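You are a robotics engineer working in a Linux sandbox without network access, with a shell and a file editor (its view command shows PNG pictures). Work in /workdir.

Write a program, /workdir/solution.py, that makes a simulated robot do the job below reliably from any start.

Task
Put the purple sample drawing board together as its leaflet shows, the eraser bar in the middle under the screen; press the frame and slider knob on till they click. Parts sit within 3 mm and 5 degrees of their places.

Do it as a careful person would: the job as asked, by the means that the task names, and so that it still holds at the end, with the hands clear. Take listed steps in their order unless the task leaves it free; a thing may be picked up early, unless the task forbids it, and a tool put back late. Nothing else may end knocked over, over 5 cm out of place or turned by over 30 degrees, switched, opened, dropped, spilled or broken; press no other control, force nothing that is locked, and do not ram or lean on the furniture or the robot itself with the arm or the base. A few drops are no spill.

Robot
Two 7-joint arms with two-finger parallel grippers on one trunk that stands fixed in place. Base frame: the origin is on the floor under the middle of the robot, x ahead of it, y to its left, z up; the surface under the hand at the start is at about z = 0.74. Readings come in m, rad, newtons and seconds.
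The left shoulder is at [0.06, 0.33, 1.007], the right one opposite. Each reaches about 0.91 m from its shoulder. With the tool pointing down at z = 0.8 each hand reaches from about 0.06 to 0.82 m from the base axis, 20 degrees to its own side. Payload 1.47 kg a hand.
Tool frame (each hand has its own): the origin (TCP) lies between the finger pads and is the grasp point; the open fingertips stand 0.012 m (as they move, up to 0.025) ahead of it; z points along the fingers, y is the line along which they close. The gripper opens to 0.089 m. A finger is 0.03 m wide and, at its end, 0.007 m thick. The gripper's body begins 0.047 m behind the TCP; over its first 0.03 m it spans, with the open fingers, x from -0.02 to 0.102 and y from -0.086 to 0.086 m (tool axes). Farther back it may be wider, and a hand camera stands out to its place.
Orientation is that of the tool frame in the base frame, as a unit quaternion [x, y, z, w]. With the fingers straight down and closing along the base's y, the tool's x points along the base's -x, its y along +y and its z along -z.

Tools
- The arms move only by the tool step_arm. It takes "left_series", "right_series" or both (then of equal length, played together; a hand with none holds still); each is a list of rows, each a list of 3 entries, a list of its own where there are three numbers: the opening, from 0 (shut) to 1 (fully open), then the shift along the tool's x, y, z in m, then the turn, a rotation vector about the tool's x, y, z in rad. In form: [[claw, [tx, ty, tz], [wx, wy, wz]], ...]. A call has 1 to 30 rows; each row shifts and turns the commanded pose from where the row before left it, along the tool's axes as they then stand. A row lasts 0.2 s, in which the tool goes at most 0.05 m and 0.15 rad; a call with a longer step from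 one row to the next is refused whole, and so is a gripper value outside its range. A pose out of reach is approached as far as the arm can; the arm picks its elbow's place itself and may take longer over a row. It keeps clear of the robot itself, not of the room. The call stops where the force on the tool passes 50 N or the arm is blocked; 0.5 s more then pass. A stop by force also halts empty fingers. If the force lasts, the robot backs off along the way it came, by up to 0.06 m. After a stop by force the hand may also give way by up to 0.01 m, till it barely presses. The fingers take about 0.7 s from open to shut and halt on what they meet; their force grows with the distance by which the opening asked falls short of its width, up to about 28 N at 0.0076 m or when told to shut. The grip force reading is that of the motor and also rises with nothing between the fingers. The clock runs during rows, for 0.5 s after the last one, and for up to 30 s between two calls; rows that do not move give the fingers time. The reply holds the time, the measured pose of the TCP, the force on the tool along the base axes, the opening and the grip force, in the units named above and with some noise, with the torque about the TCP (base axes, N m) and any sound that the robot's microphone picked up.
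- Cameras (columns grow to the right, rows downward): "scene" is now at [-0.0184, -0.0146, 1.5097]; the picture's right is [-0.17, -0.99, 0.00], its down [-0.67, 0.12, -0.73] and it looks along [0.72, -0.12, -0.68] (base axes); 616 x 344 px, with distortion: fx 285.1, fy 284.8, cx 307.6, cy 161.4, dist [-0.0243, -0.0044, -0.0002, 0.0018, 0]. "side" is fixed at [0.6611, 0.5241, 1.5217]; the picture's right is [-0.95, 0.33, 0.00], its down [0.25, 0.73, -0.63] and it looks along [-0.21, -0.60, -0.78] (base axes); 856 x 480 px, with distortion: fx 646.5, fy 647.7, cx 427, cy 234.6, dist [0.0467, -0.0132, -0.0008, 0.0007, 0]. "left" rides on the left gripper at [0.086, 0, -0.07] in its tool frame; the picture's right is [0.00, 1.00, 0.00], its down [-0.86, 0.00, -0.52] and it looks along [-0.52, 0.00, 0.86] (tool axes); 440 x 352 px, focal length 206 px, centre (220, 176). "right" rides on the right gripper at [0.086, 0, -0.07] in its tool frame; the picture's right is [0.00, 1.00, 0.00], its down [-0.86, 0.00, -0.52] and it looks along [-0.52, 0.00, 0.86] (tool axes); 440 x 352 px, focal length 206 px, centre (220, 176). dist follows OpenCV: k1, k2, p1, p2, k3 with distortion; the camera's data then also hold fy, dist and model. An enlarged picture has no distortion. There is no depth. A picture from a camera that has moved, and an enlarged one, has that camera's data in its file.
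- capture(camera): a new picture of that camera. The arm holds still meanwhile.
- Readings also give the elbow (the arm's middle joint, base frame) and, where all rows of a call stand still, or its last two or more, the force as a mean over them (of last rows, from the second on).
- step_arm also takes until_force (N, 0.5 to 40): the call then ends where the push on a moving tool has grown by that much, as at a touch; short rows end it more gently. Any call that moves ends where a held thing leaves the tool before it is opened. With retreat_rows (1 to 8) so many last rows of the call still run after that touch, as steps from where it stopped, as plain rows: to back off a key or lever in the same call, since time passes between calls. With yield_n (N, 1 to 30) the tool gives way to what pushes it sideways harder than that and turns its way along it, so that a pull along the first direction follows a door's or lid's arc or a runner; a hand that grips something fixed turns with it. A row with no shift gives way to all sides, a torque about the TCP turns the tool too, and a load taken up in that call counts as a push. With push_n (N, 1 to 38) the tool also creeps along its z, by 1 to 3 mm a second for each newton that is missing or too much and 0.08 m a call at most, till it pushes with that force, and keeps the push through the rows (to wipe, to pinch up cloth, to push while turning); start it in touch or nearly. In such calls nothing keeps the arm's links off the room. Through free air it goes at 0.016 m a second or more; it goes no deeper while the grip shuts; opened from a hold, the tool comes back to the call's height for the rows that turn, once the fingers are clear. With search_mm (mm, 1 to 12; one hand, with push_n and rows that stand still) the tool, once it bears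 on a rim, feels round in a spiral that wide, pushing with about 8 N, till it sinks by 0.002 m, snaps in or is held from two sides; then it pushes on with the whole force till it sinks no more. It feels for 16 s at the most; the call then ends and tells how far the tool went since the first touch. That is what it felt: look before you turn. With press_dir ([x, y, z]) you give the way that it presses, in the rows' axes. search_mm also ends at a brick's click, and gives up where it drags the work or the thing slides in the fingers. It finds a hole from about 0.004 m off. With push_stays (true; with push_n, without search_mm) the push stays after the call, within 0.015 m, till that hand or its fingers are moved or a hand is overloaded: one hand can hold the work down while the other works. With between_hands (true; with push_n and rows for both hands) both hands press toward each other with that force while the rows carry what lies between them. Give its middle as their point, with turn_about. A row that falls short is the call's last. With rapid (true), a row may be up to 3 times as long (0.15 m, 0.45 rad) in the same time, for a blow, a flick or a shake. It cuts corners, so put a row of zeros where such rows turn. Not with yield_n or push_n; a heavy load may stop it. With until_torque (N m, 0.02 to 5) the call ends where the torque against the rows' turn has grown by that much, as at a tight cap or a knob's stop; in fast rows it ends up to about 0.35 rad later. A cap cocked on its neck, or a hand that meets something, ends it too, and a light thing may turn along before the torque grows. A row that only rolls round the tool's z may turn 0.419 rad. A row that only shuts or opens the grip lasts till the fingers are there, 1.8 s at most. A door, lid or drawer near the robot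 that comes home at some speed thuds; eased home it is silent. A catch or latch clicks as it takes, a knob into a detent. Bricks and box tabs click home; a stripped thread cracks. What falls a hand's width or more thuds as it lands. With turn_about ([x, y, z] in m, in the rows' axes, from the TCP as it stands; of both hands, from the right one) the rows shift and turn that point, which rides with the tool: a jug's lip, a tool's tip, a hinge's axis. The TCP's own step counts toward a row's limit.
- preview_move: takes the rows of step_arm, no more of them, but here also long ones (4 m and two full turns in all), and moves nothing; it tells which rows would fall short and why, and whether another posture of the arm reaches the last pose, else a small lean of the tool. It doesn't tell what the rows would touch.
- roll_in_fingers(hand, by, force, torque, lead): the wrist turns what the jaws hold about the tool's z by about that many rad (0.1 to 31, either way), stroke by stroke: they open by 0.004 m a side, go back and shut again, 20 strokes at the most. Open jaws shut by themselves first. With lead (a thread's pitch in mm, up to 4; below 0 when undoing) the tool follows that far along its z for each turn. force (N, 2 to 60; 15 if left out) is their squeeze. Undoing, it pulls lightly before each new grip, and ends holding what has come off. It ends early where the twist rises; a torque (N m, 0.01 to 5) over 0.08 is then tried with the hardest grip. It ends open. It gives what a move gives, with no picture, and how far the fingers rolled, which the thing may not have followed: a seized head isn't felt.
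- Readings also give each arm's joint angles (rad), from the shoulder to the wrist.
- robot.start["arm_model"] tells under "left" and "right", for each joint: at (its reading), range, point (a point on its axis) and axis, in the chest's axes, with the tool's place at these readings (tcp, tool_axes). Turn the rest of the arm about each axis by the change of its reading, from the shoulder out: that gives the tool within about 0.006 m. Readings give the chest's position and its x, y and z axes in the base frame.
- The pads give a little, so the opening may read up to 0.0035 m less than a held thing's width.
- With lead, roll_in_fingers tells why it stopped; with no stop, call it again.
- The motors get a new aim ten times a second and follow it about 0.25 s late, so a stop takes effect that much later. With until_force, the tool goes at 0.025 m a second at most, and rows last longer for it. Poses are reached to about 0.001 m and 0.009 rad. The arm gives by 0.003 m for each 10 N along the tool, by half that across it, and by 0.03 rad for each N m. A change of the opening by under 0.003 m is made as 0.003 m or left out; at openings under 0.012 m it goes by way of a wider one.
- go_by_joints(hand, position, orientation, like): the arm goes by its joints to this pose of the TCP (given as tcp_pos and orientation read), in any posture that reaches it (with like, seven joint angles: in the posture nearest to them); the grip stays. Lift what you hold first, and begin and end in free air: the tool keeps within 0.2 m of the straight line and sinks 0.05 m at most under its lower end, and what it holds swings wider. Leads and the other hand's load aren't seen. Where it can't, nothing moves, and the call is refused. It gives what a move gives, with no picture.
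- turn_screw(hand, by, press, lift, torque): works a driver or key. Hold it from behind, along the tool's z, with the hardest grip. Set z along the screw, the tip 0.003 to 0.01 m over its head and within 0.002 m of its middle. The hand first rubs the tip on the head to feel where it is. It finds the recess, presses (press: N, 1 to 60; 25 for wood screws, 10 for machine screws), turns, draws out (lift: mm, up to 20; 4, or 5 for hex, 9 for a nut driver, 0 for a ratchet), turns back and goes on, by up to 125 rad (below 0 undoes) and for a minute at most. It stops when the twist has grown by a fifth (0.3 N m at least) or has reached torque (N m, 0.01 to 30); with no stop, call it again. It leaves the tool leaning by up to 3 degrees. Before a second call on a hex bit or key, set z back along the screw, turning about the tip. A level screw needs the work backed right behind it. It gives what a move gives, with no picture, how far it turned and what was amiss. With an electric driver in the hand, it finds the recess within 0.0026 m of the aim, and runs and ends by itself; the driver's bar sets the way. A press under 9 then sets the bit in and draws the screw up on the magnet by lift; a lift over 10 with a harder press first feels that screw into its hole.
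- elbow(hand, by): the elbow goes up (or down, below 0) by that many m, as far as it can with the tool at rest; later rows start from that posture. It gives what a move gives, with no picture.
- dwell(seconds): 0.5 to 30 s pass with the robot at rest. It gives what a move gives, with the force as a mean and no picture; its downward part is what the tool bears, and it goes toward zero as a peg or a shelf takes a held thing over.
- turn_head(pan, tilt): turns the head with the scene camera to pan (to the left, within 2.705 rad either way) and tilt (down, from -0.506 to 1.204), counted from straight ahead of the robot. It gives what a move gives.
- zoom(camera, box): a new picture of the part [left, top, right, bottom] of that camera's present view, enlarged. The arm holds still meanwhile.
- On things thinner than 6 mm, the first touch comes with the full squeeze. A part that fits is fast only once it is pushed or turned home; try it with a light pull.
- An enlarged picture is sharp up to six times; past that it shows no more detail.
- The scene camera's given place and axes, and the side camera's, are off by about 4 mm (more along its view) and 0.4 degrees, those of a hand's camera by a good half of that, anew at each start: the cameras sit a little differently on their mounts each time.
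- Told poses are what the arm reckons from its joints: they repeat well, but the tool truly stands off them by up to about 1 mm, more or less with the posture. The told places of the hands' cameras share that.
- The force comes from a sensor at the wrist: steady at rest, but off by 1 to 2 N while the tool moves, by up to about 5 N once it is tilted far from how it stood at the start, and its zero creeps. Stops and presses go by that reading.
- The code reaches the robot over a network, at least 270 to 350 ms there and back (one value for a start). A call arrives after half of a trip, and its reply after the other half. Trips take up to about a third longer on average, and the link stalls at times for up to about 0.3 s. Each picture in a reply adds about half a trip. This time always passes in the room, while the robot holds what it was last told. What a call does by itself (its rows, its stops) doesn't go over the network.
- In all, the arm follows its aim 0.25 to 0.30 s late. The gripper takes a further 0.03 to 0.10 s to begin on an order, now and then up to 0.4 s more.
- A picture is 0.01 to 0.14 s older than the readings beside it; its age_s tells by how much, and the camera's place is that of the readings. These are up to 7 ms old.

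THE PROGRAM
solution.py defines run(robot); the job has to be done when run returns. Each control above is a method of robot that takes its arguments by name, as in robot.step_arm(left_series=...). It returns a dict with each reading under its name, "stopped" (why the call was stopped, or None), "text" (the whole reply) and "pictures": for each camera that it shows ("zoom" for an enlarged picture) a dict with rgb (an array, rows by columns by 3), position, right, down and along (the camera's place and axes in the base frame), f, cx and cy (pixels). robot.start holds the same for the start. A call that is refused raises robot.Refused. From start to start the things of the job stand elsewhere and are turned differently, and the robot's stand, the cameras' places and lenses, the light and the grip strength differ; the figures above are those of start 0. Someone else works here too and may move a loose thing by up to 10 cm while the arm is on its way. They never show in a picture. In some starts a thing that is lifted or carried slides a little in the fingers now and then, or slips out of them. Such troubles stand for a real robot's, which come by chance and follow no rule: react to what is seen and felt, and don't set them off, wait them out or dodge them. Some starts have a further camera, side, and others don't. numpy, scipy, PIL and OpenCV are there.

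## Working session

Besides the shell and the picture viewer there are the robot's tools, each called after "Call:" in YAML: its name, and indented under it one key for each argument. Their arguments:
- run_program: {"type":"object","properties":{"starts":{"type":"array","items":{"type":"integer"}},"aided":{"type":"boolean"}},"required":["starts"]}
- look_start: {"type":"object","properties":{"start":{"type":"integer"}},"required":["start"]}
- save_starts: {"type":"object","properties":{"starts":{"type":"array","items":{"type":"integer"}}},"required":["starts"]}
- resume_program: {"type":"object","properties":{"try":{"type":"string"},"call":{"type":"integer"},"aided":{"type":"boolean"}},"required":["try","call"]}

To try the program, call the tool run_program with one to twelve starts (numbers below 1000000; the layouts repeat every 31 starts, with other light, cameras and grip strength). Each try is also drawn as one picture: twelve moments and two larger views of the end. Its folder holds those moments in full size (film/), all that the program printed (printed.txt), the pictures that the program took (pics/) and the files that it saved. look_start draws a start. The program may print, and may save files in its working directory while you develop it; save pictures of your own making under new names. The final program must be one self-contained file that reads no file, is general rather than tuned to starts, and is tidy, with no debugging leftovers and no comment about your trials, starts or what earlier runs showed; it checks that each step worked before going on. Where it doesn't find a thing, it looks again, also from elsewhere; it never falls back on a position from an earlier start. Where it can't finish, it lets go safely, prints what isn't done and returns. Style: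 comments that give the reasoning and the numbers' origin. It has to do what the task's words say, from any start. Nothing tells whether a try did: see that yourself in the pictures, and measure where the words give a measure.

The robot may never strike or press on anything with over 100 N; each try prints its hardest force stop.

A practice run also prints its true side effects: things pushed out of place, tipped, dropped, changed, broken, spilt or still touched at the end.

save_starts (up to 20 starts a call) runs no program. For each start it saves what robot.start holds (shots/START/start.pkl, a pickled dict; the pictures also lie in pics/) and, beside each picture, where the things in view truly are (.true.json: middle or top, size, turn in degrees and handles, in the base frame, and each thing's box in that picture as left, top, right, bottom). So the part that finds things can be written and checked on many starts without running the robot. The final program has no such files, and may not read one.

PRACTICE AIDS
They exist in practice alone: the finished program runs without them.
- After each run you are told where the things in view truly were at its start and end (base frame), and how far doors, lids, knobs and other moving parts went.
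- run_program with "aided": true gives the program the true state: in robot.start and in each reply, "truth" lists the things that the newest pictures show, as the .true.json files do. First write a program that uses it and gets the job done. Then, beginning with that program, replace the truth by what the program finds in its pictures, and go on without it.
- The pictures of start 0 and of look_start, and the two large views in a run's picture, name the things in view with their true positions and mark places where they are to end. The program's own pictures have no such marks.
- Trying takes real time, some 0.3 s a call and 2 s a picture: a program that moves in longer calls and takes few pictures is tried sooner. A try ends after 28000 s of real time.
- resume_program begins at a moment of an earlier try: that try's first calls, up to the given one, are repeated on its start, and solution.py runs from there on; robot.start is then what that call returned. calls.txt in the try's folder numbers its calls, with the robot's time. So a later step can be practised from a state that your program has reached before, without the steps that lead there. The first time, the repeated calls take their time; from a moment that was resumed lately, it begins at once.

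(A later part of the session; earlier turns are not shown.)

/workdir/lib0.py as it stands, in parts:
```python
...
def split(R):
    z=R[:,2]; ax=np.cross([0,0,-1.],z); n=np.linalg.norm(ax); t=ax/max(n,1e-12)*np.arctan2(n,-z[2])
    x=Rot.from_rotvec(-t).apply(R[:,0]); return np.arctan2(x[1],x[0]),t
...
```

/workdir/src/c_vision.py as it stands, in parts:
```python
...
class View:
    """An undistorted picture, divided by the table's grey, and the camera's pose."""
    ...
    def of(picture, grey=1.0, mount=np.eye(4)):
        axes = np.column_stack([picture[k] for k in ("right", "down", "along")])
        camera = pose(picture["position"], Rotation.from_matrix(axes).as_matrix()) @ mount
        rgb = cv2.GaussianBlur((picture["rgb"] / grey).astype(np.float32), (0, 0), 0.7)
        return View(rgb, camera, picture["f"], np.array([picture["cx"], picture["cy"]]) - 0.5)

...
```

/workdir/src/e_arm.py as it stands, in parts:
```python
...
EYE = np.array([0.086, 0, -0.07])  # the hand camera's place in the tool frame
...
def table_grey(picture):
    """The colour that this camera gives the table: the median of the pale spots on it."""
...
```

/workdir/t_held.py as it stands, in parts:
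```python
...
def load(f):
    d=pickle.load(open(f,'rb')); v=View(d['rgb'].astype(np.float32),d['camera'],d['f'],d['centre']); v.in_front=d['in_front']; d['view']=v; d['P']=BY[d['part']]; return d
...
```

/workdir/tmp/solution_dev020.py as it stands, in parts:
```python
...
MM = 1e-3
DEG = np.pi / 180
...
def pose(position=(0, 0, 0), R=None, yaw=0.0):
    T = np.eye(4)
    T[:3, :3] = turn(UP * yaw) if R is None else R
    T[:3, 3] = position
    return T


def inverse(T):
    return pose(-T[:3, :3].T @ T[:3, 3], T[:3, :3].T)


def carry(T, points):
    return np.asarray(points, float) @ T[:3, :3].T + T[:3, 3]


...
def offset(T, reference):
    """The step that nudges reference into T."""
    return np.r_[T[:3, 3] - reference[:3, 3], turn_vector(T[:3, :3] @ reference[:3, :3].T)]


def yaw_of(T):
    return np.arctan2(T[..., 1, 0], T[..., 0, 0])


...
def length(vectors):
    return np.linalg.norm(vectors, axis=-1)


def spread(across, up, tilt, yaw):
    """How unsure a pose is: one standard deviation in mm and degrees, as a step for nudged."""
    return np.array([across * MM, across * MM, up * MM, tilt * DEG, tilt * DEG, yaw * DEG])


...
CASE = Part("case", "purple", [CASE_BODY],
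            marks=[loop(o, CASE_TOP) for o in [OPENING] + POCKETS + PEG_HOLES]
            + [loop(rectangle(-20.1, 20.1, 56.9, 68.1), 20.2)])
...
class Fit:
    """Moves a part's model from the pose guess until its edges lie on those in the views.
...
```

View /workdir/tmp/m.png

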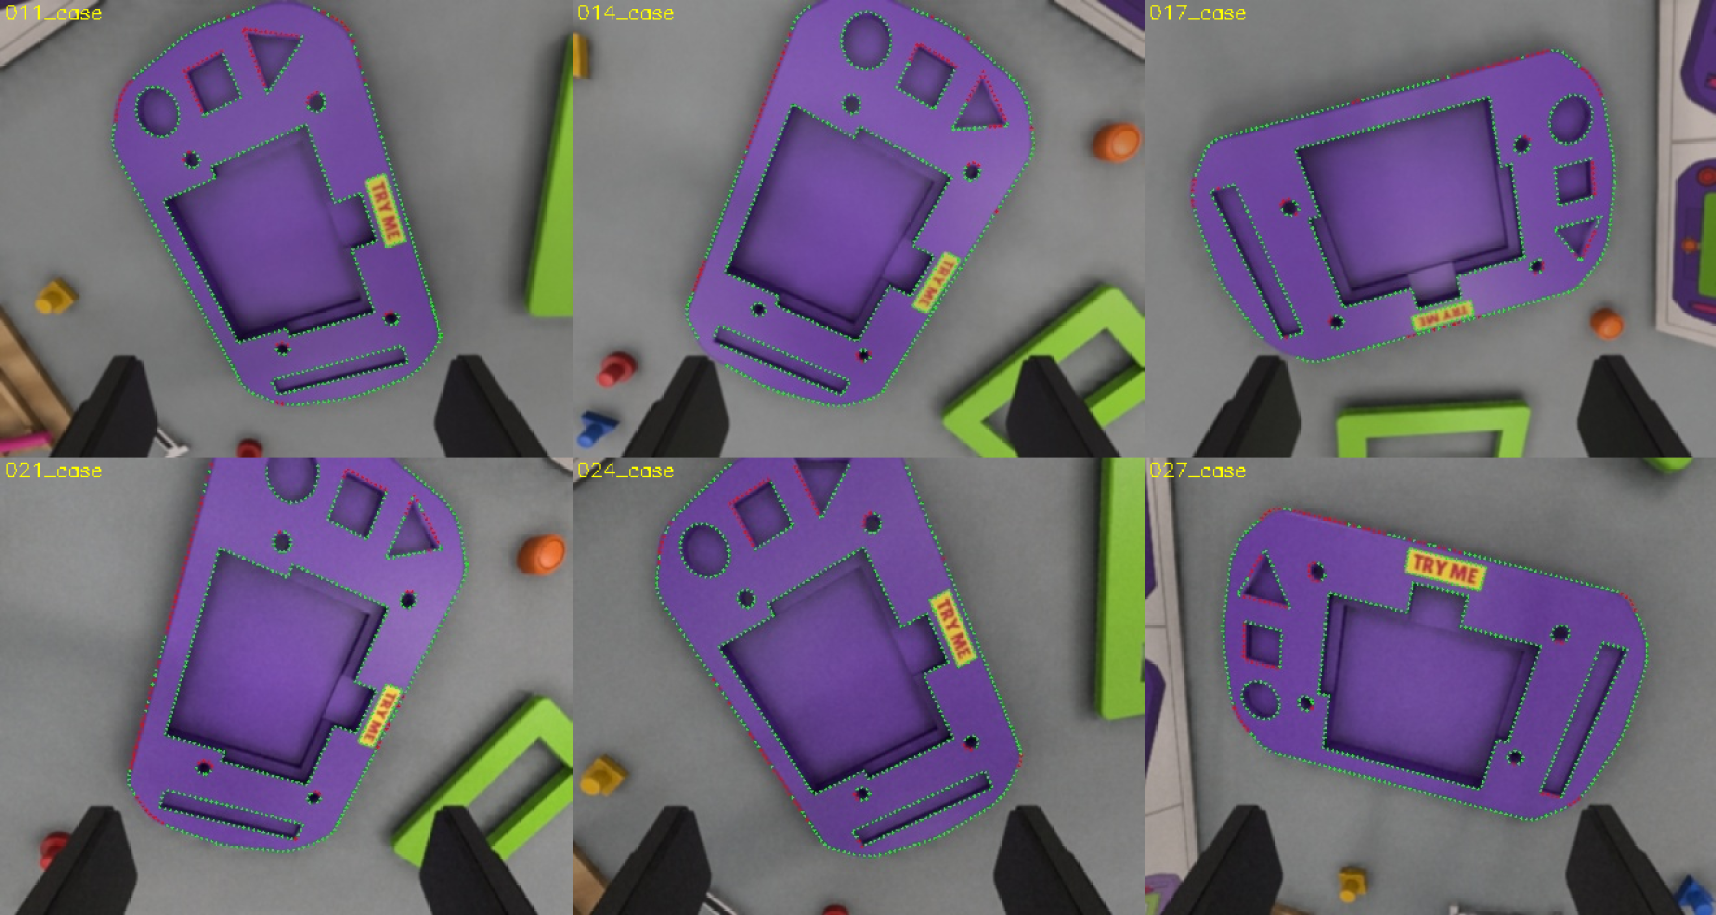

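```bash
cd /workdir; cat > tmp/e3.py <<'E'
exec(open('t_held.py').read().split("if __name__")[0])
import json
run=sys.argv[1]
js=[(f,json.load(open(f))) for f in sorted(glob.glob(run+'/pics/*zoom.json'))]
for f in sorted(glob.glob(run+'/held/*.pkl')):
    d=load(f); c=carry(d['tool'],EYE)
    g,j=min(js,key=lambda j:length(np.array(j[1]['position'])-c)+0.05*length(np.array(j[1]['along'])-d['camera'][:3,2]))
    print(f[-7:-4],d['part'][:6],g[-13:-10],'told-derived',(np.array(j['position'])-c)/MM,'mount',carry(inverse(d['tool']),d['camera'][:3,3])/MM-EYE/MM, 'f',d['f'])
E
python3 tmp/e3.py runs/024_start50; awk -F'[][]' '($2>=53 && $2<=170)' runs/024_start50/log.txt | grep -E "fit|locate|grasp|TROU|plan" | cut -c1-170; ls runs/024_start50/film
```

```text
072 eraser 091 told-derived [-0.71 -0.57  0.05] mount [ 1.01 -2.68 -3.57] f 392.9
076 eraser 096 told-derived [-0.47 -0.57  0.56] mount [ 1.01 -2.67 -3.58] f 393.0
109 eraser 134 told-derived [-0.85 -0.63  0.33] mount [ 1.01 -2.68 -3.57] f 390.3
113 eraser 139 told-derived [-0.73 -0.57  0.58] mount [ 1.   -2.67 -3.58] f 390.5
189 screen 223 told-derived [-1.17 -0.28  0.33] mount [ 1.01 -2.68 -3.57] f 318.0
193 screen 227 told-derived [-0.97 -0.28  0.53] mount [ 1.01 -2.67 -3.57] f 318.2
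283 triang 322 told-derived [-1.35  0.31  0.24] mount [-1.26  1.05  0.63] f 427.8
287 triang 326 told-derived [-1.41 -0.17  0.4 ] mount [-1.27  1.04  0.63] f 447.1
345 triang 386 told-derived [-1.04 -0.36  0.77] mount [ 1.01 -2.68 -3.57] f 423.8
349 triang 391 told-derived [-1.02 -0.27  0.32] mount [ 1.01 -2.67 -3.58] f 444.3
393 square 437 told-derived [-1.   -0.23  0.39] mount [-1.27  1.05  0.62] f 433.3
430 square 475 told-derived [-1.55 -0.11  0.14] mount [-1.27  1.04  0.63] f 430.9
480 square 526 told-derived [-1.19 -0.53  0.01] mount [ 1.01 -2.67 -3.58] f 425.3
484 square 530 told-derived [-1.18 -0.44  0.27] mount [ 1.   -2.67 -3.58] f 444.6
572 round  620 told-derived [-1.54  0.04  0.34] mount [-1.27  1.04  0.62] f 430.4
576 round  624 told-derived [-1.64  0.3   0.11] mount [-1.27  1.05  0.62] f 439.4
638 frame 688 told-derived [-1.1  -0.27  0.16] mount [ 1.01 -2.67 -3.57] f 243.2
642 frame 692 told-derived [-0.89 -0.18  0.36] mount [ 1.01 -2.68 -3.57] f 242.8
708 knob 760 told-derived [-0.72 -0.85  0.35] mount [ 1.01 -2.67 -3.58] f 414.3
712 knob 764 told-derived [-0.82 -0.85  0.15] mount [ 1.01 -2.67 -3.58] f 413.8
[53]     fit 50 eraser bar [0.72 0.64 0.91 0.64 0.92 0.91 0.64 0.9 ] 514 d [ 4.99 -1.74 -0.37 -0.21 -0.17 -0.3 ] z -0.4 tilt 0.3
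[53]   plan right hold 1 pitch 16 roll 0 cost 2.2 staged False tilt after 0
[53] grasp eraser bar  t=104
[63]     fit 59 eraser bar [0.71] 302 d [ 0.11  1.95  0.   -0.   -0.    0.18] z -0.1 tilt 0.0
[72]     fit 72 eraser bar [0.54 0.56 0.54 0.53 0.42 0.31 0.58 0.55 0.55 0.44 0.37] 177 d [ 0.11 -0.14  0.38  0.6   0.31  0.06] z 31.2 tilt 0.8
[72]     fit 72 case [0.42 0.92] 237 d [-1.95  0.99  0.07  0.    0.    0.27] z 0.1 tilt 0.0
[76]     fit 76 eraser bar [0.58 0.61 0.56 0.52 0.52 0.44 0.7  0.68 0.64 0.58 0.43] 184 d [-0.13  0.78 -0.11 -2.96 -0.33 -0.02] z 22.9 tilt 2.8
[76]     fit 76 case [0.94] 210 d [-0.16  0.06 -0.14  0.    0.   -0.01] z -0.1 tilt 0.0
[88] locate right eraser bar t=159
[94]     fit 91 case [0.97] 996 d [-0.22  0.6   0.07  0.   -0.01 -0.01] z 0.0 tilt 0.0
[94]     fit 91 eraser bar [0.92 0.93 0.65 0.92 0.65 0.92 0.65 0.92 0.91] 495 d [-0.16 -2.43  1.65 -2.47  0.17 -0.41] z 6.8 tilt 2.5
[94]   plan right hold 1 pitch 16 roll 0 cost 1.9 staged False tilt after 0
[94] grasp eraser bar  t=168
[101]     fit 99 eraser bar [0.75] 302 d [ 0.15 -0.27  0.01 -0.03 -0.    0.49] z 7.6 tilt 0.0
[109]     fit 109 eraser bar [0.76 0.76 0.73 0.75 0.65 0.63 0.86 0.84 0.76 0.68 0.62] 184 d [ 0.02  0.29  0.31 -1.95 -0.1  -0.03] z 29.3 tilt 2.0
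[109]     fit 109 case [0.95] 208 d [ 0.47 -0.62 -0.02  0.    0.    0.04] z -0.0 tilt 0.0
[113]     fit 113 eraser bar [0.83 0.84 0.82 0.78 0.57 0.48 0.84 0.84 0.77 0.73 0.59] 184 d [-0.06  0.02 -0.5  -0.2   0.    0.11] z 19.8 tilt 0.1
[113]     fit 113 case [0.96] 208 d [-0.11  0.07 -0.04  0.    0.   -0.  ] z -0.1 tilt 0.0
[121] locate right eraser bar t=209
[128]     fit 125 case [0.97] 995 d [-0.25  0.53  0.11  0.   -0.01 -0.04] z 0.0 tilt 0.0
[128]     fit 125 eraser bar [0.93 0.93 0.67 0.92 0.67 0.93 0.67 0.92 0.92] 484 d [-0.47  0.04 -0.44  0.1   0.23  0.18] z 4.7 tilt 0.3
[128] locate left screen t=219
[136]     fit 133 screen [0.53 0.98 0.98 0.98 0.98 0.98 0.98 0.98] 687 d [ 4.3  -1.65 -5.94  0.23  0.16 -0.4 ] z 10.0 tilt 0.2
[136]   plan left hold 0 pitch 8 roll 0 cost 5.7 staged False tilt after 0
[136] grasp screen  t=236
[144]     fit 141 screen [0.91] 390 d [-0.88 -0.44  0.64 -0.15  0.02 -0.05] z 10.7 tilt 0.2
[153] TROUBLE go the left arm fell short by 30 mm
[169] locate right screen t=283
00_0s.png
01_53s.png
02_98s.png
03_193s.png
04_298s.png
05_462s.png
06_632s.png
07_751s.png
08_877s.png
09_1170s.png
10_1352s.png
11_1453s.png
```

View /workdir/runs/024_start50/film.png

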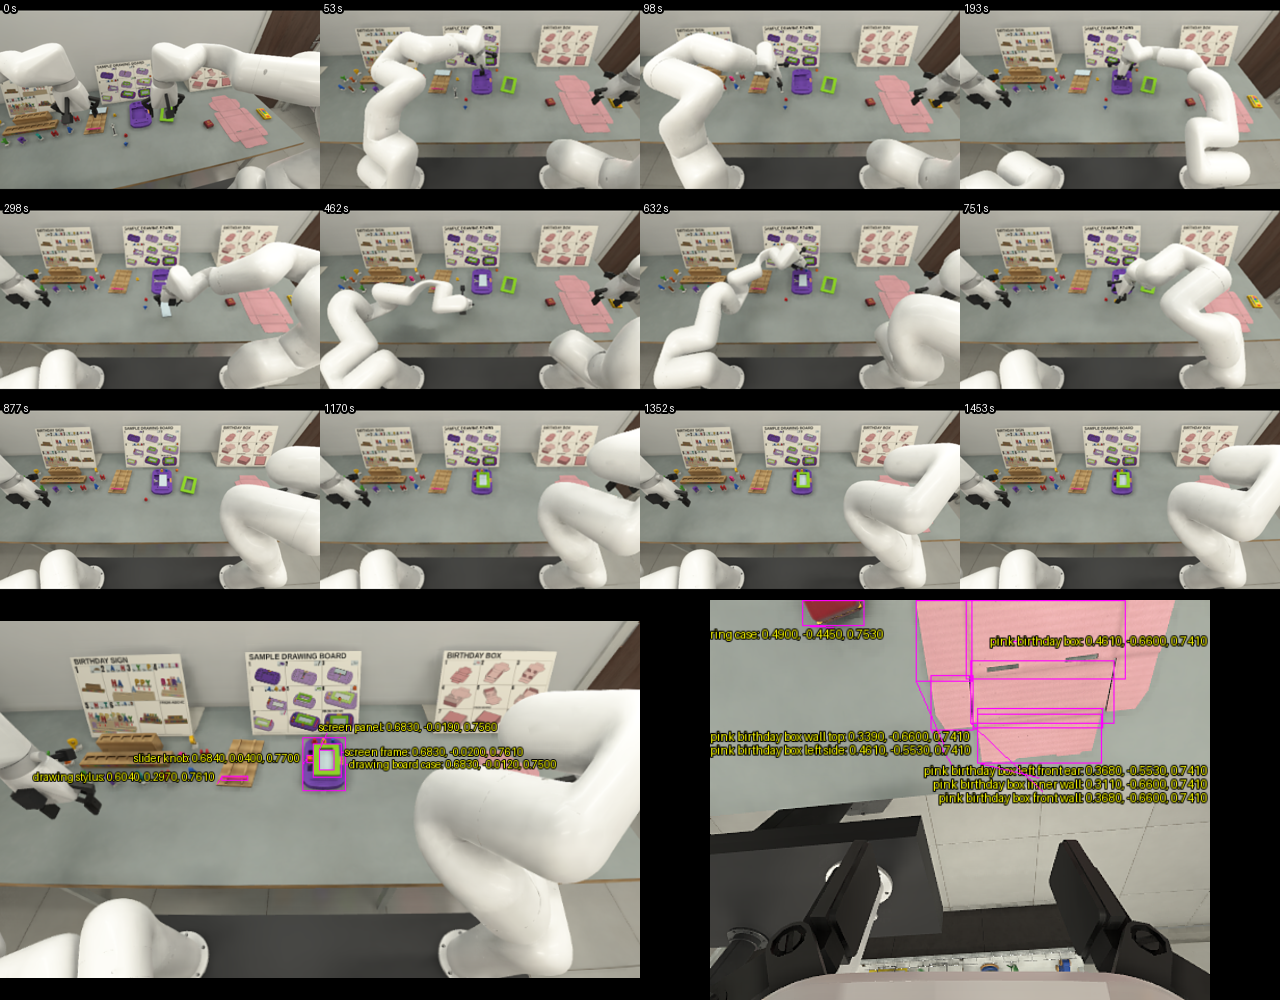

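```bash
cd /workdir; cat > t_run.py <<'E'
exec(open('t_held.py').read().split("if __name__")[0])
import json
from PIL import Image
def zooms(run):
    calls=[int(l.split()[0]) for l in open(run+'/calls.txt') if l.split()[-1]=='zoom']
    fs=sorted(glob.glob(run+'/pics/*zoom.json'),key=lambda f:int(f.split('/')[-1].split('_')[0]))
    assert len(calls)==len(fs),(len(calls),len(fs))
    return dict(zip(calls,fs))
def pic(f):
    j=json.load(open(f)); j['rgb']=np.array(Image.open(f[:-4]+'png'))[...,:3]; return j
def grey(run,side): return table_grey(pic(f'{run}/pics/000_{side}.json'))
E
cat > tmp/e4.py <<'E'
exec(open('t_run.py').read())
run='runs/024_start50'; Z=zooms(run)
C=pose((0.684,-0.011,0.74),yaw=179*DEG)
import re
log=open(run+'/log.txt').read()
for side,ns in (('right',(11,14,17)),('left',(21,24,27)),('left',(303,306)),('right',(319,322,325)),('left',(588,591)),('left',(816,819))):
    vs=[View.of(pic(Z[n]),grey(run,side)) for n in ns]
    best=None
    for dz in (0,3,6):
      for dy in (-2,0,2):
        ws=[View(v.rgb,v.camera@pose((0,dy*MM,-dz*MM)),v.f,v.centre) for v in vs]
        f=Fit(CASE,C,ws,spread(1,0.1,0.02,0.5),5*MM,None,calibrate=True)
        if best is None or f.score>best[0].score: best=f,pose((0,dy*MM,-dz*MM))
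    f,m=best
    print(side,ns,'score %.2f'%f.score,'mount',offset(m@f.mount,np.eye(4))/np.r_[MM,MM,MM,DEG,DEG,DEG],'case',f.T[:3,3]/MM,round(yaw_of(f.T)/DEG,2),'sway',abs(f.sways).max()/MM)
E
python3 tmp/e4.py
```

```text
right (11, 14, 17) score 0.89 mount [-2.69  0.37 -3.61  0.04  0.01  0.12] case [682.35 -10.69 740.  ] 179.27 sway 0.1177782038952748
left (21, 24, 27) score 0.88 mount [ 0.93  0.09  1.54 -0.08  0.27  0.1 ] case [684.48 -12.53 740.01] 179.11 sway 0.173302826515433
left (303, 306) score 0.79 mount [ 1.16  4.51 -4.5   0.06  0.16  0.22] case [679.97 -11.68 739.98] 178.92 sway 0.2128419538190519
right (319, 322, 325) score 0.88 mount [-2.63  0.35 -3.23  0.04  0.01  0.12] case [682.5  -10.85 739.99] 179.3 sway 0.0691391406892731
left (588, 591) score 0.89 mount [ 1.36  4.   -4.97 -0.03  0.27  0.08] case [680.05 -12.82 739.98] 178.96 sway 0.2667369640355895
left (816, 819) score 0.55 mount [ 1.02  4.77 -4.25  0.18  0.25  0.05] case [680.03 -12.49 739.99] 179.04 sway 0.24059426318005694
```

```bash
cd /workdir && ls && wc -l src/* && cat src/a_geom.py src/b_parts.py src/c_vision.py
```

```text
__pycache__
build.sh
dev_resume.py
exp.py
layouts.txt
lib0.py
m_case.py
m_case2.py
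m_case3.py
m_col.py
m_parts.py
measure.py
mont.py
pics
runs
shots
solution.py
src
start0
sub.py
summ.py
t_fit.py
t_held.py
t_plan.py
t_run.py
t_survey.py
tmp
tools_layouts.py
viz.py
   85 src/a_geom.py
  142 src/b_parts.py
   82 src/c_vision.py
  217 src/d_fit.py
  253 src/e_arm.py
  156 src/f_table.py
  201 src/g_plan.py
  495 src/h_job.py
   88 src/z_dev.py
 1719 total
"""Puts the sample drawing board together in the order of its leaflet.

The head camera finds the things by colour and shape. A hand camera then measures each part by
fitting a model's edges to its pictures: on the table, in the fingers over its place, and once
more when it sits. A step that goes wrong is begun again from a new survey of the table.
"""

import collections
import itertools

import cv2
import numpy as np
from scipy.spatial import ConvexHull
from scipy.spatial.transform import Rotation

MM = 1e-3
DEG = np.pi / 180
UP = np.array([0.0, 0.0, 1.0])
TABLE = 0.74  # height of the table top, from the robot's description


class Trouble(Exception):
    """Something was not as expected, so the step has to be begun again."""


# ---------------------------------------------------------------------------------------------
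# Poses (4 x 4 matrices)
# ---------------------------------------------------------------------------------------------

def turn(vector):
    return cv2.Rodrigues(np.asarray(vector, float))[0]


def turn_vector(R):
    return Rotation.from_matrix(R[:3, :3]).as_rotvec()


def pose(position=(0, 0, 0), R=None, yaw=0.0):
    T = np.eye(4)
    T[:3, :3] = turn(UP * yaw) if R is None else R
    T[:3, 3] = position
    return T


def inverse(T):
    return pose(-T[:3, :3].T @ T[:3, 3], T[:3, :3].T)


def carry(T, points):
    return np.asarray(points, float) @ T[:3, :3].T + T[:3, 3]


def shifted(T, shift):
    return pose(T[:3, 3] + shift, T[:3, :3])


def nudged(T, step):
    """T shifted by step[:3] and turned by step[3:] about its own origin, both in the outer axes."""
    return pose(T[:3, 3] + step[:3], turn(step[3:]) @ T[:3, :3])


def offset(T, reference):
    """The step that nudges reference into T."""
    return np.r_[T[:3, 3] - reference[:3, 3], turn_vector(T[:3, :3] @ reference[:3, :3].T)]


def yaw_of(T):
    return np.arctan2(T[..., 1, 0], T[..., 0, 0])


def tilt_of(T):
    return np.arccos(np.clip(T[2, 2], -1, 1))


def wrap(angle):
    return (angle + np.pi) % (2 * np.pi) - np.pi


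def length(vectors):
    return np.linalg.norm(vectors, axis=-1)


def spread(across, up, tilt, yaw):
    """How unsure a pose is: one standard deviation in mm and degrees, as a step for nudged."""
    return np.array([across * MM, across * MM, up * MM, tilt * DEG, tilt * DEG, yaw * DEG])


# ---------------------------------------------------------------------------------------------
# The things. All figures are in mm and were measured in close-up pictures from several sides.
# ---------------------------------------------------------------------------------------------

def rectangle(x0, x1, y0, y1):
    return np.array([(x0, y0), (x1, y0), (x1, y1), (x0, y1)], float)


def circle(radius, centre=(0, 0), corners=32, phase=0.0):
    a = phase + np.arange(corners) * 2 * np.pi / corners
    return np.column_stack([np.cos(a), np.sin(a)]) * radius + centre


def triangle(inradius, centre=(0, 0)):
    return circle(2 * inradius, centre, 3, np.pi / 2)


def at_height(outline, z):
    return np.column_stack([outline, np.full(len(outline), z)])


def prism(outline, z0, z1):
    return np.vstack([at_height(outline, z0), at_height(outline, z1)])


def lathe(profile, centre=(0, 0)):
    return np.vstack([at_height(circle(r, centre), z) for r, z in profile])


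def rounded(radius, z0, z1, fillet):
    """The profile of a cylinder whose upper edge is rounded."""
    return [(radius, z0)] + [(radius - fillet * (1 - np.cos(a)), z1 - fillet * (1 - np.sin(a)))
                             for a in np.linspace(0, np.pi / 2, 5)]


def loop(outline, z):
    points = at_height(outline, z)
    return np.stack([points, np.roll(points, -1, 0)], 1)


def faces_of(solid):
    """Rows (n, d) of a convex solid: inside it n . p + d < 0 for all of them."""
    return np.unique(ConvexHull(solid).equations.round(7), axis=0)


class Part:
    """A thing as a few convex solids, with what the cameras need to know about it.

    tinted: the solids that show its colour. posts: others whose rim can be seen. marks: sharp or
    printed edges on its top. turns: how many turns about z leave it looking the same.
    """

    def __init__(self, name, colour, solids, tinted=None, posts=(), marks=(), turns=1):
        self.name, self.colour, self.turns = name, colour, turns
        self.solids = [s * MM for s in solids]
        self.tinted = [s * MM for s in tinted or solids]
        self.posts = [s * MM for s in posts]
        self.marks = np.concatenate([np.zeros((0, 2, 3)), *marks]) * MM
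        self.faces = [faces_of(s) for s in self.solids]
        self.patch, self.corners = np.vstack(self.tinted), np.vstack(self.solids)
        low, high = self.corners.min(0), self.corners.max(0)
        self.hull_points = np.vstack([self.corners, *(np.linspace(s, s.mean(0), 4).reshape(-1, 3) for s in self.solids)])
        self.middle = (low + high) / 2
        self.radius = length(self.corners - self.middle).max()

    def twins(self, T):
        return np.array([T @ pose(yaw=2 * np.pi * k / self.turns) for k in range(self.turns)])

    def resting(self, T, height):
        return shifted(T, UP * (height - carry(T, self.corners)[:, 2].min()))


ROUND = 24  # turns of a round thing: every 15 degrees is as good as any angle

# The case: x runs from the stamps' pockets to the stylus slot, y toward the TRY ME sticker.
CASE_TOP = 20
CASE_RIM = np.array([(121.3, 5.8), (116.7, 38.4), (115, 44.6), (112.1, 50.8), (108.4, 56.2),
                     (99.5, 65.1), (95.3, 69.1), (91.4, 71), (87.6, 71.9)])
CASE_RIM = np.vstack([CASE_RIM * signs for signs in ((1, 1), (-1, 1), (1, -1), (-1, -1))])
CASE_BODY = np.vstack([prism(CASE_RIM, 0, 17.9), at_height(CASE_RIM * (0.995, 0.991), 19.4),
                       at_height(CASE_RIM * (0.983, 0.971), CASE_TOP)])
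OPENING = np.array([(52.9, -57.9), (52.9, -21.4), (59.4, -21.4), (59.4, 37.4), (14.9, 37.4),
                    (14.9, 52.9)])
OPENING = np.vstack([OPENING, OPENING[::-1] * (-1, 1)])
POCKETS = [triangle(8.9, (-96, 33)), rectangle(-107.4, -84.6, -12.4, 10.4),
           circle(12.4, (-96, -36)), rectangle(89.1, 102.9, -48.9, 46.9)]
PEG_HOLES = [circle(4.75, (x, y), 8, np.pi / 8) for x in (-67, 67) for y in (-30, 46)]
HOLLOWS = ([(OPENING, 12), (rectangle(-14.9, 14.9, 30, 52.9), 9.2),
            (rectangle(-52.9, 52.9, -57.9, 31.9), 5.2)] + [*zip(POCKETS, (13, 13, 13, 14.5))])
CASE = Part("case", "purple", [CASE_BODY],
            marks=[loop(o, CASE_TOP) for o in [OPENING] + POCKETS + PEG_HOLES]
            + [loop(rectangle(-20.1, 20.1, 56.9, 68.1), 20.2)])

STRIPE = rectangle(-3.85, 3.85, -18.85, 34.95)
ERASER_TOP = np.array([(12.9, -44.5), (12.9, -39), (6, -39), (6, 39), (12.9, 39), (12.9, 44.5)])
ERASER_TOP = np.vstack([ERASER_TOP, ERASER_TOP[::-1] * (-1, 1)])
ERASER_PEG = [lathe([(5.3, 5.6), (5.3, 16)], (0, -39)),
              lathe([(3.5, 16), (3.5, 23), (2.5, 24)], (0, -39))]
ERASER = Part("eraser bar", "black",
              [prism(rectangle(-6, 6, -44.5, 44.5), 0, 5.6),
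               prism(rectangle(-12.9, 12.9, 39, 44.5), 0, 5.6),
               prism(rectangle(-12.9, 12.9, -44.5, -39), 0, 5.6), *ERASER_PEG],
              [at_height(STRIPE, 5.7)], ERASER_PEG, [loop(ERASER_TOP, 5.6)])

FACE = rectangle(-56.68, 56.68, -26.63, 26.63)
SCREEN = Part("screen", "white", [prism(rectangle(-59, 59, -29, 29), 0, 7)],
              [at_height(FACE, 7.3)], marks=[loop(rectangle(-59, 59, -29, 29), 7)], turns=2)


def stamp(name, colour, shape, turns):
    """A black printing face, a coloured base and a round handle."""
    coloured = [prism(shape, 1.8, 9), lathe(rounded(6.2, 9, 22, 1.3))]
    return Part(name, colour, [prism(shape, 0, 9), coloured[1]], coloured,
                marks=[loop(shape, 9)], turns=turns)


STAMPS = [stamp("triangle stamp", "blue", triangle(7.45), 3),
          stamp("square stamp", "yellow", rectangle(-10, 10, -10, 10), 4),
          stamp("round stamp", "red", circle(11), ROUND)]

FRAME_WALL = np.vstack([lathe(rounded(7, 8, 16, 1.8), (x, 40)) for x in (-69, 69)]
                       + [prism(rectangle(-76, 76, 25, 40), 8, 14.2),
                          at_height(rectangle(-74.2, 74.2, 25, 40), 16)])
FRAME_END = np.vstack([prism(rectangle(55, 76, -30, 30), 8, 14.2),
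                       at_height(rectangle(55, 74.2, -30, 30), 16)])
FRAME_PLATE = [s * (k, k, 1) for s in (FRAME_WALL, FRAME_END) for k in (1, -1)]
FRAME = Part("frame", "green",
             FRAME_PLATE + [lathe([(3.5, 0), (3.5, 8)], (x, y)) for x in (-67, 67) for y in (-38, 38)],
             FRAME_PLATE, marks=[loop(rectangle(-55, 55, -25, 25), 16)], turns=2)

KNOB = Part("knob", "orange",
            [lathe([(9.8, 0), (10.55, 0.8), (10.55, 10.8), (10.27, 12.45), (9.42, 13.9), (8.68, 14.6),
                    (7.5, 14.8)])],
            marks=[loop(circle(7.48), 14.8), loop(circle(6.95), 14.6)], turns=ROUND)

# The stylus lies along x with its origin on its axis and its tip at -x.
STYLUS = Part("stylus", "pink",
              [lathe([(4.5, 46), (5.5, 45), (5.5, -31.6), (2, -43), (1, -46)])[:, [2, 0, 1]]])

PARTS = [ERASER, SCREEN, *STAMPS, FRAME, KNOB, STYLUS]  # in the leaflet's order


# ---------------------------------------------------------------------------------------------
# Pictures
# ---------------------------------------------------------------------------------------------

# Hue (degrees), saturation and brightness, once the picture is divided by the table's grey.
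# Each range lies round the colour as measured and ends short of its neighbour's.
COLOURS = {"red": ((-12, 9), (0.4, 1), (0.3, 9)), "orange": ((11, 27), (0.58, 1), (0.45, 9)),
           "yellow": ((37, 60), (0.5, 1), (0.4, 9)), "green": ((66, 115), (0.35, 1), (0.3, 9)),
           "blue": ((205, 238), (0.33, 1), (0.3, 9)), "purple": ((250, 288), (0.27, 1), (0.1, 9)),
           "pink": ((315, 345), (0.42, 1), (0.3, 9)), "wood": ((17, 42), (0.17, 0.58), (0.3, 9)),
           "black": ((0, 360), (0, 0.45), (0, 0.52)), "white": ((0, 360), (0, 0.2), (1.2, 9))}


def disc(radius):
    return cv2.getStructuringElement(cv2.MORPH_ELLIPSE, (2 * int(radius) + 1,) * 2)


def grown(image, radius):
    return cv2.dilate(image.view(np.uint8) if image.dtype == bool else image, disc(radius))


class View:
    """An undistorted picture, divided by the table's grey, and the camera's pose."""

    def __init__(self, rgb, camera, f, centre):
        self.rgb, self.camera, self.f, self.centre = rgb, camera, f, centre
        self.size = np.array(rgb.shape[1::-1])
        self.hsv = cv2.cvtColor(rgb, cv2.COLOR_RGB2HSV)
        self.sway = 0.25 * MM  # by this much a hand camera's told place errs from posture to posture
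        self.in_front = []  # (pose, faces) of solids that may hide something, such as fingers

    @staticmethod
    def of(picture, grey=1.0, mount=np.eye(4)):
        axes = np.column_stack([picture[k] for k in ("right", "down", "along")])
        camera = pose(picture["position"], Rotation.from_matrix(axes).as_matrix()) @ mount
        rgb = cv2.GaussianBlur((picture["rgb"] / grey).astype(np.float32), (0, 0), 0.7)
        return View(rgb, camera, picture["f"], np.array([picture["cx"], picture["cy"]]) - 0.5)

    def project(self, points, camera=None):
        p = carry(inverse(self.camera if camera is None else camera), points)
        return self.centre + self.f * p[..., :2] / np.maximum(p[..., 2:], MM)

    def ray(self, uv):
        return self.camera[:3, :3] @ np.r_[(uv - self.centre) / self.f, 1]

    def on_level(self, uv, z):
        ray = self.ray(uv)
        return self.camera[:3, 3] + ray * (z - self.camera[2, 3]) / ray[2]

    def pixels(self, size, point):
        """How many pixels something of this size spans at that point."""
        return self.f * size / length(point - self.camera[:3, 3])

    def shows(self, uv, margin=0):
        return ((uv >= margin) & (uv <= self.size - 1 - margin)).all(-1)

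    def mask(self, colour):
        (h0, h1), (s0, s1), (v0, v1) = COLOURS[colour]
        h, s, v = cv2.split(self.hsv)
        return ((h - h0) % 360 <= h1 - h0) & (s >= s0) & (s <= s1) & (v >= v0) & (v <= v1)

    def tint(self, colour):
        """A picture that falls by 1 or more where the colour ends."""
        h, s, v = cv2.split(self.hsv)
        if colour in ("white", "black"):
            return v * (4 if colour == "white" else -2)
        h0, h1 = COLOURS[colour][0]  # sides seen at a glancing angle keep their hue but look pale
        return np.clip(s / 0.3, 0, 1) * ((h - h0 + 4) % 360 <= h1 - h0 + 8)

    def cover(self, solids, T=np.eye(4)):
        mask = np.zeros(self.rgb.shape[:2], np.uint8)
        for solid in solids:
            uv = np.clip(self.project(carry(T, solid)), -2e4, 2e4)
            cv2.fillConvexPoly(mask, cv2.convexHull(np.round(uv * 16).astype(np.int32)), 1, shift=4)
        return mask.view(bool)


def sample(image, uv):
    uv = uv.astype(np.float32)
    return cv2.remap(image, uv[..., 0], uv[..., 1], cv2.INTER_LINEAR, borderMode=cv2.BORDER_REPLICATE)
```

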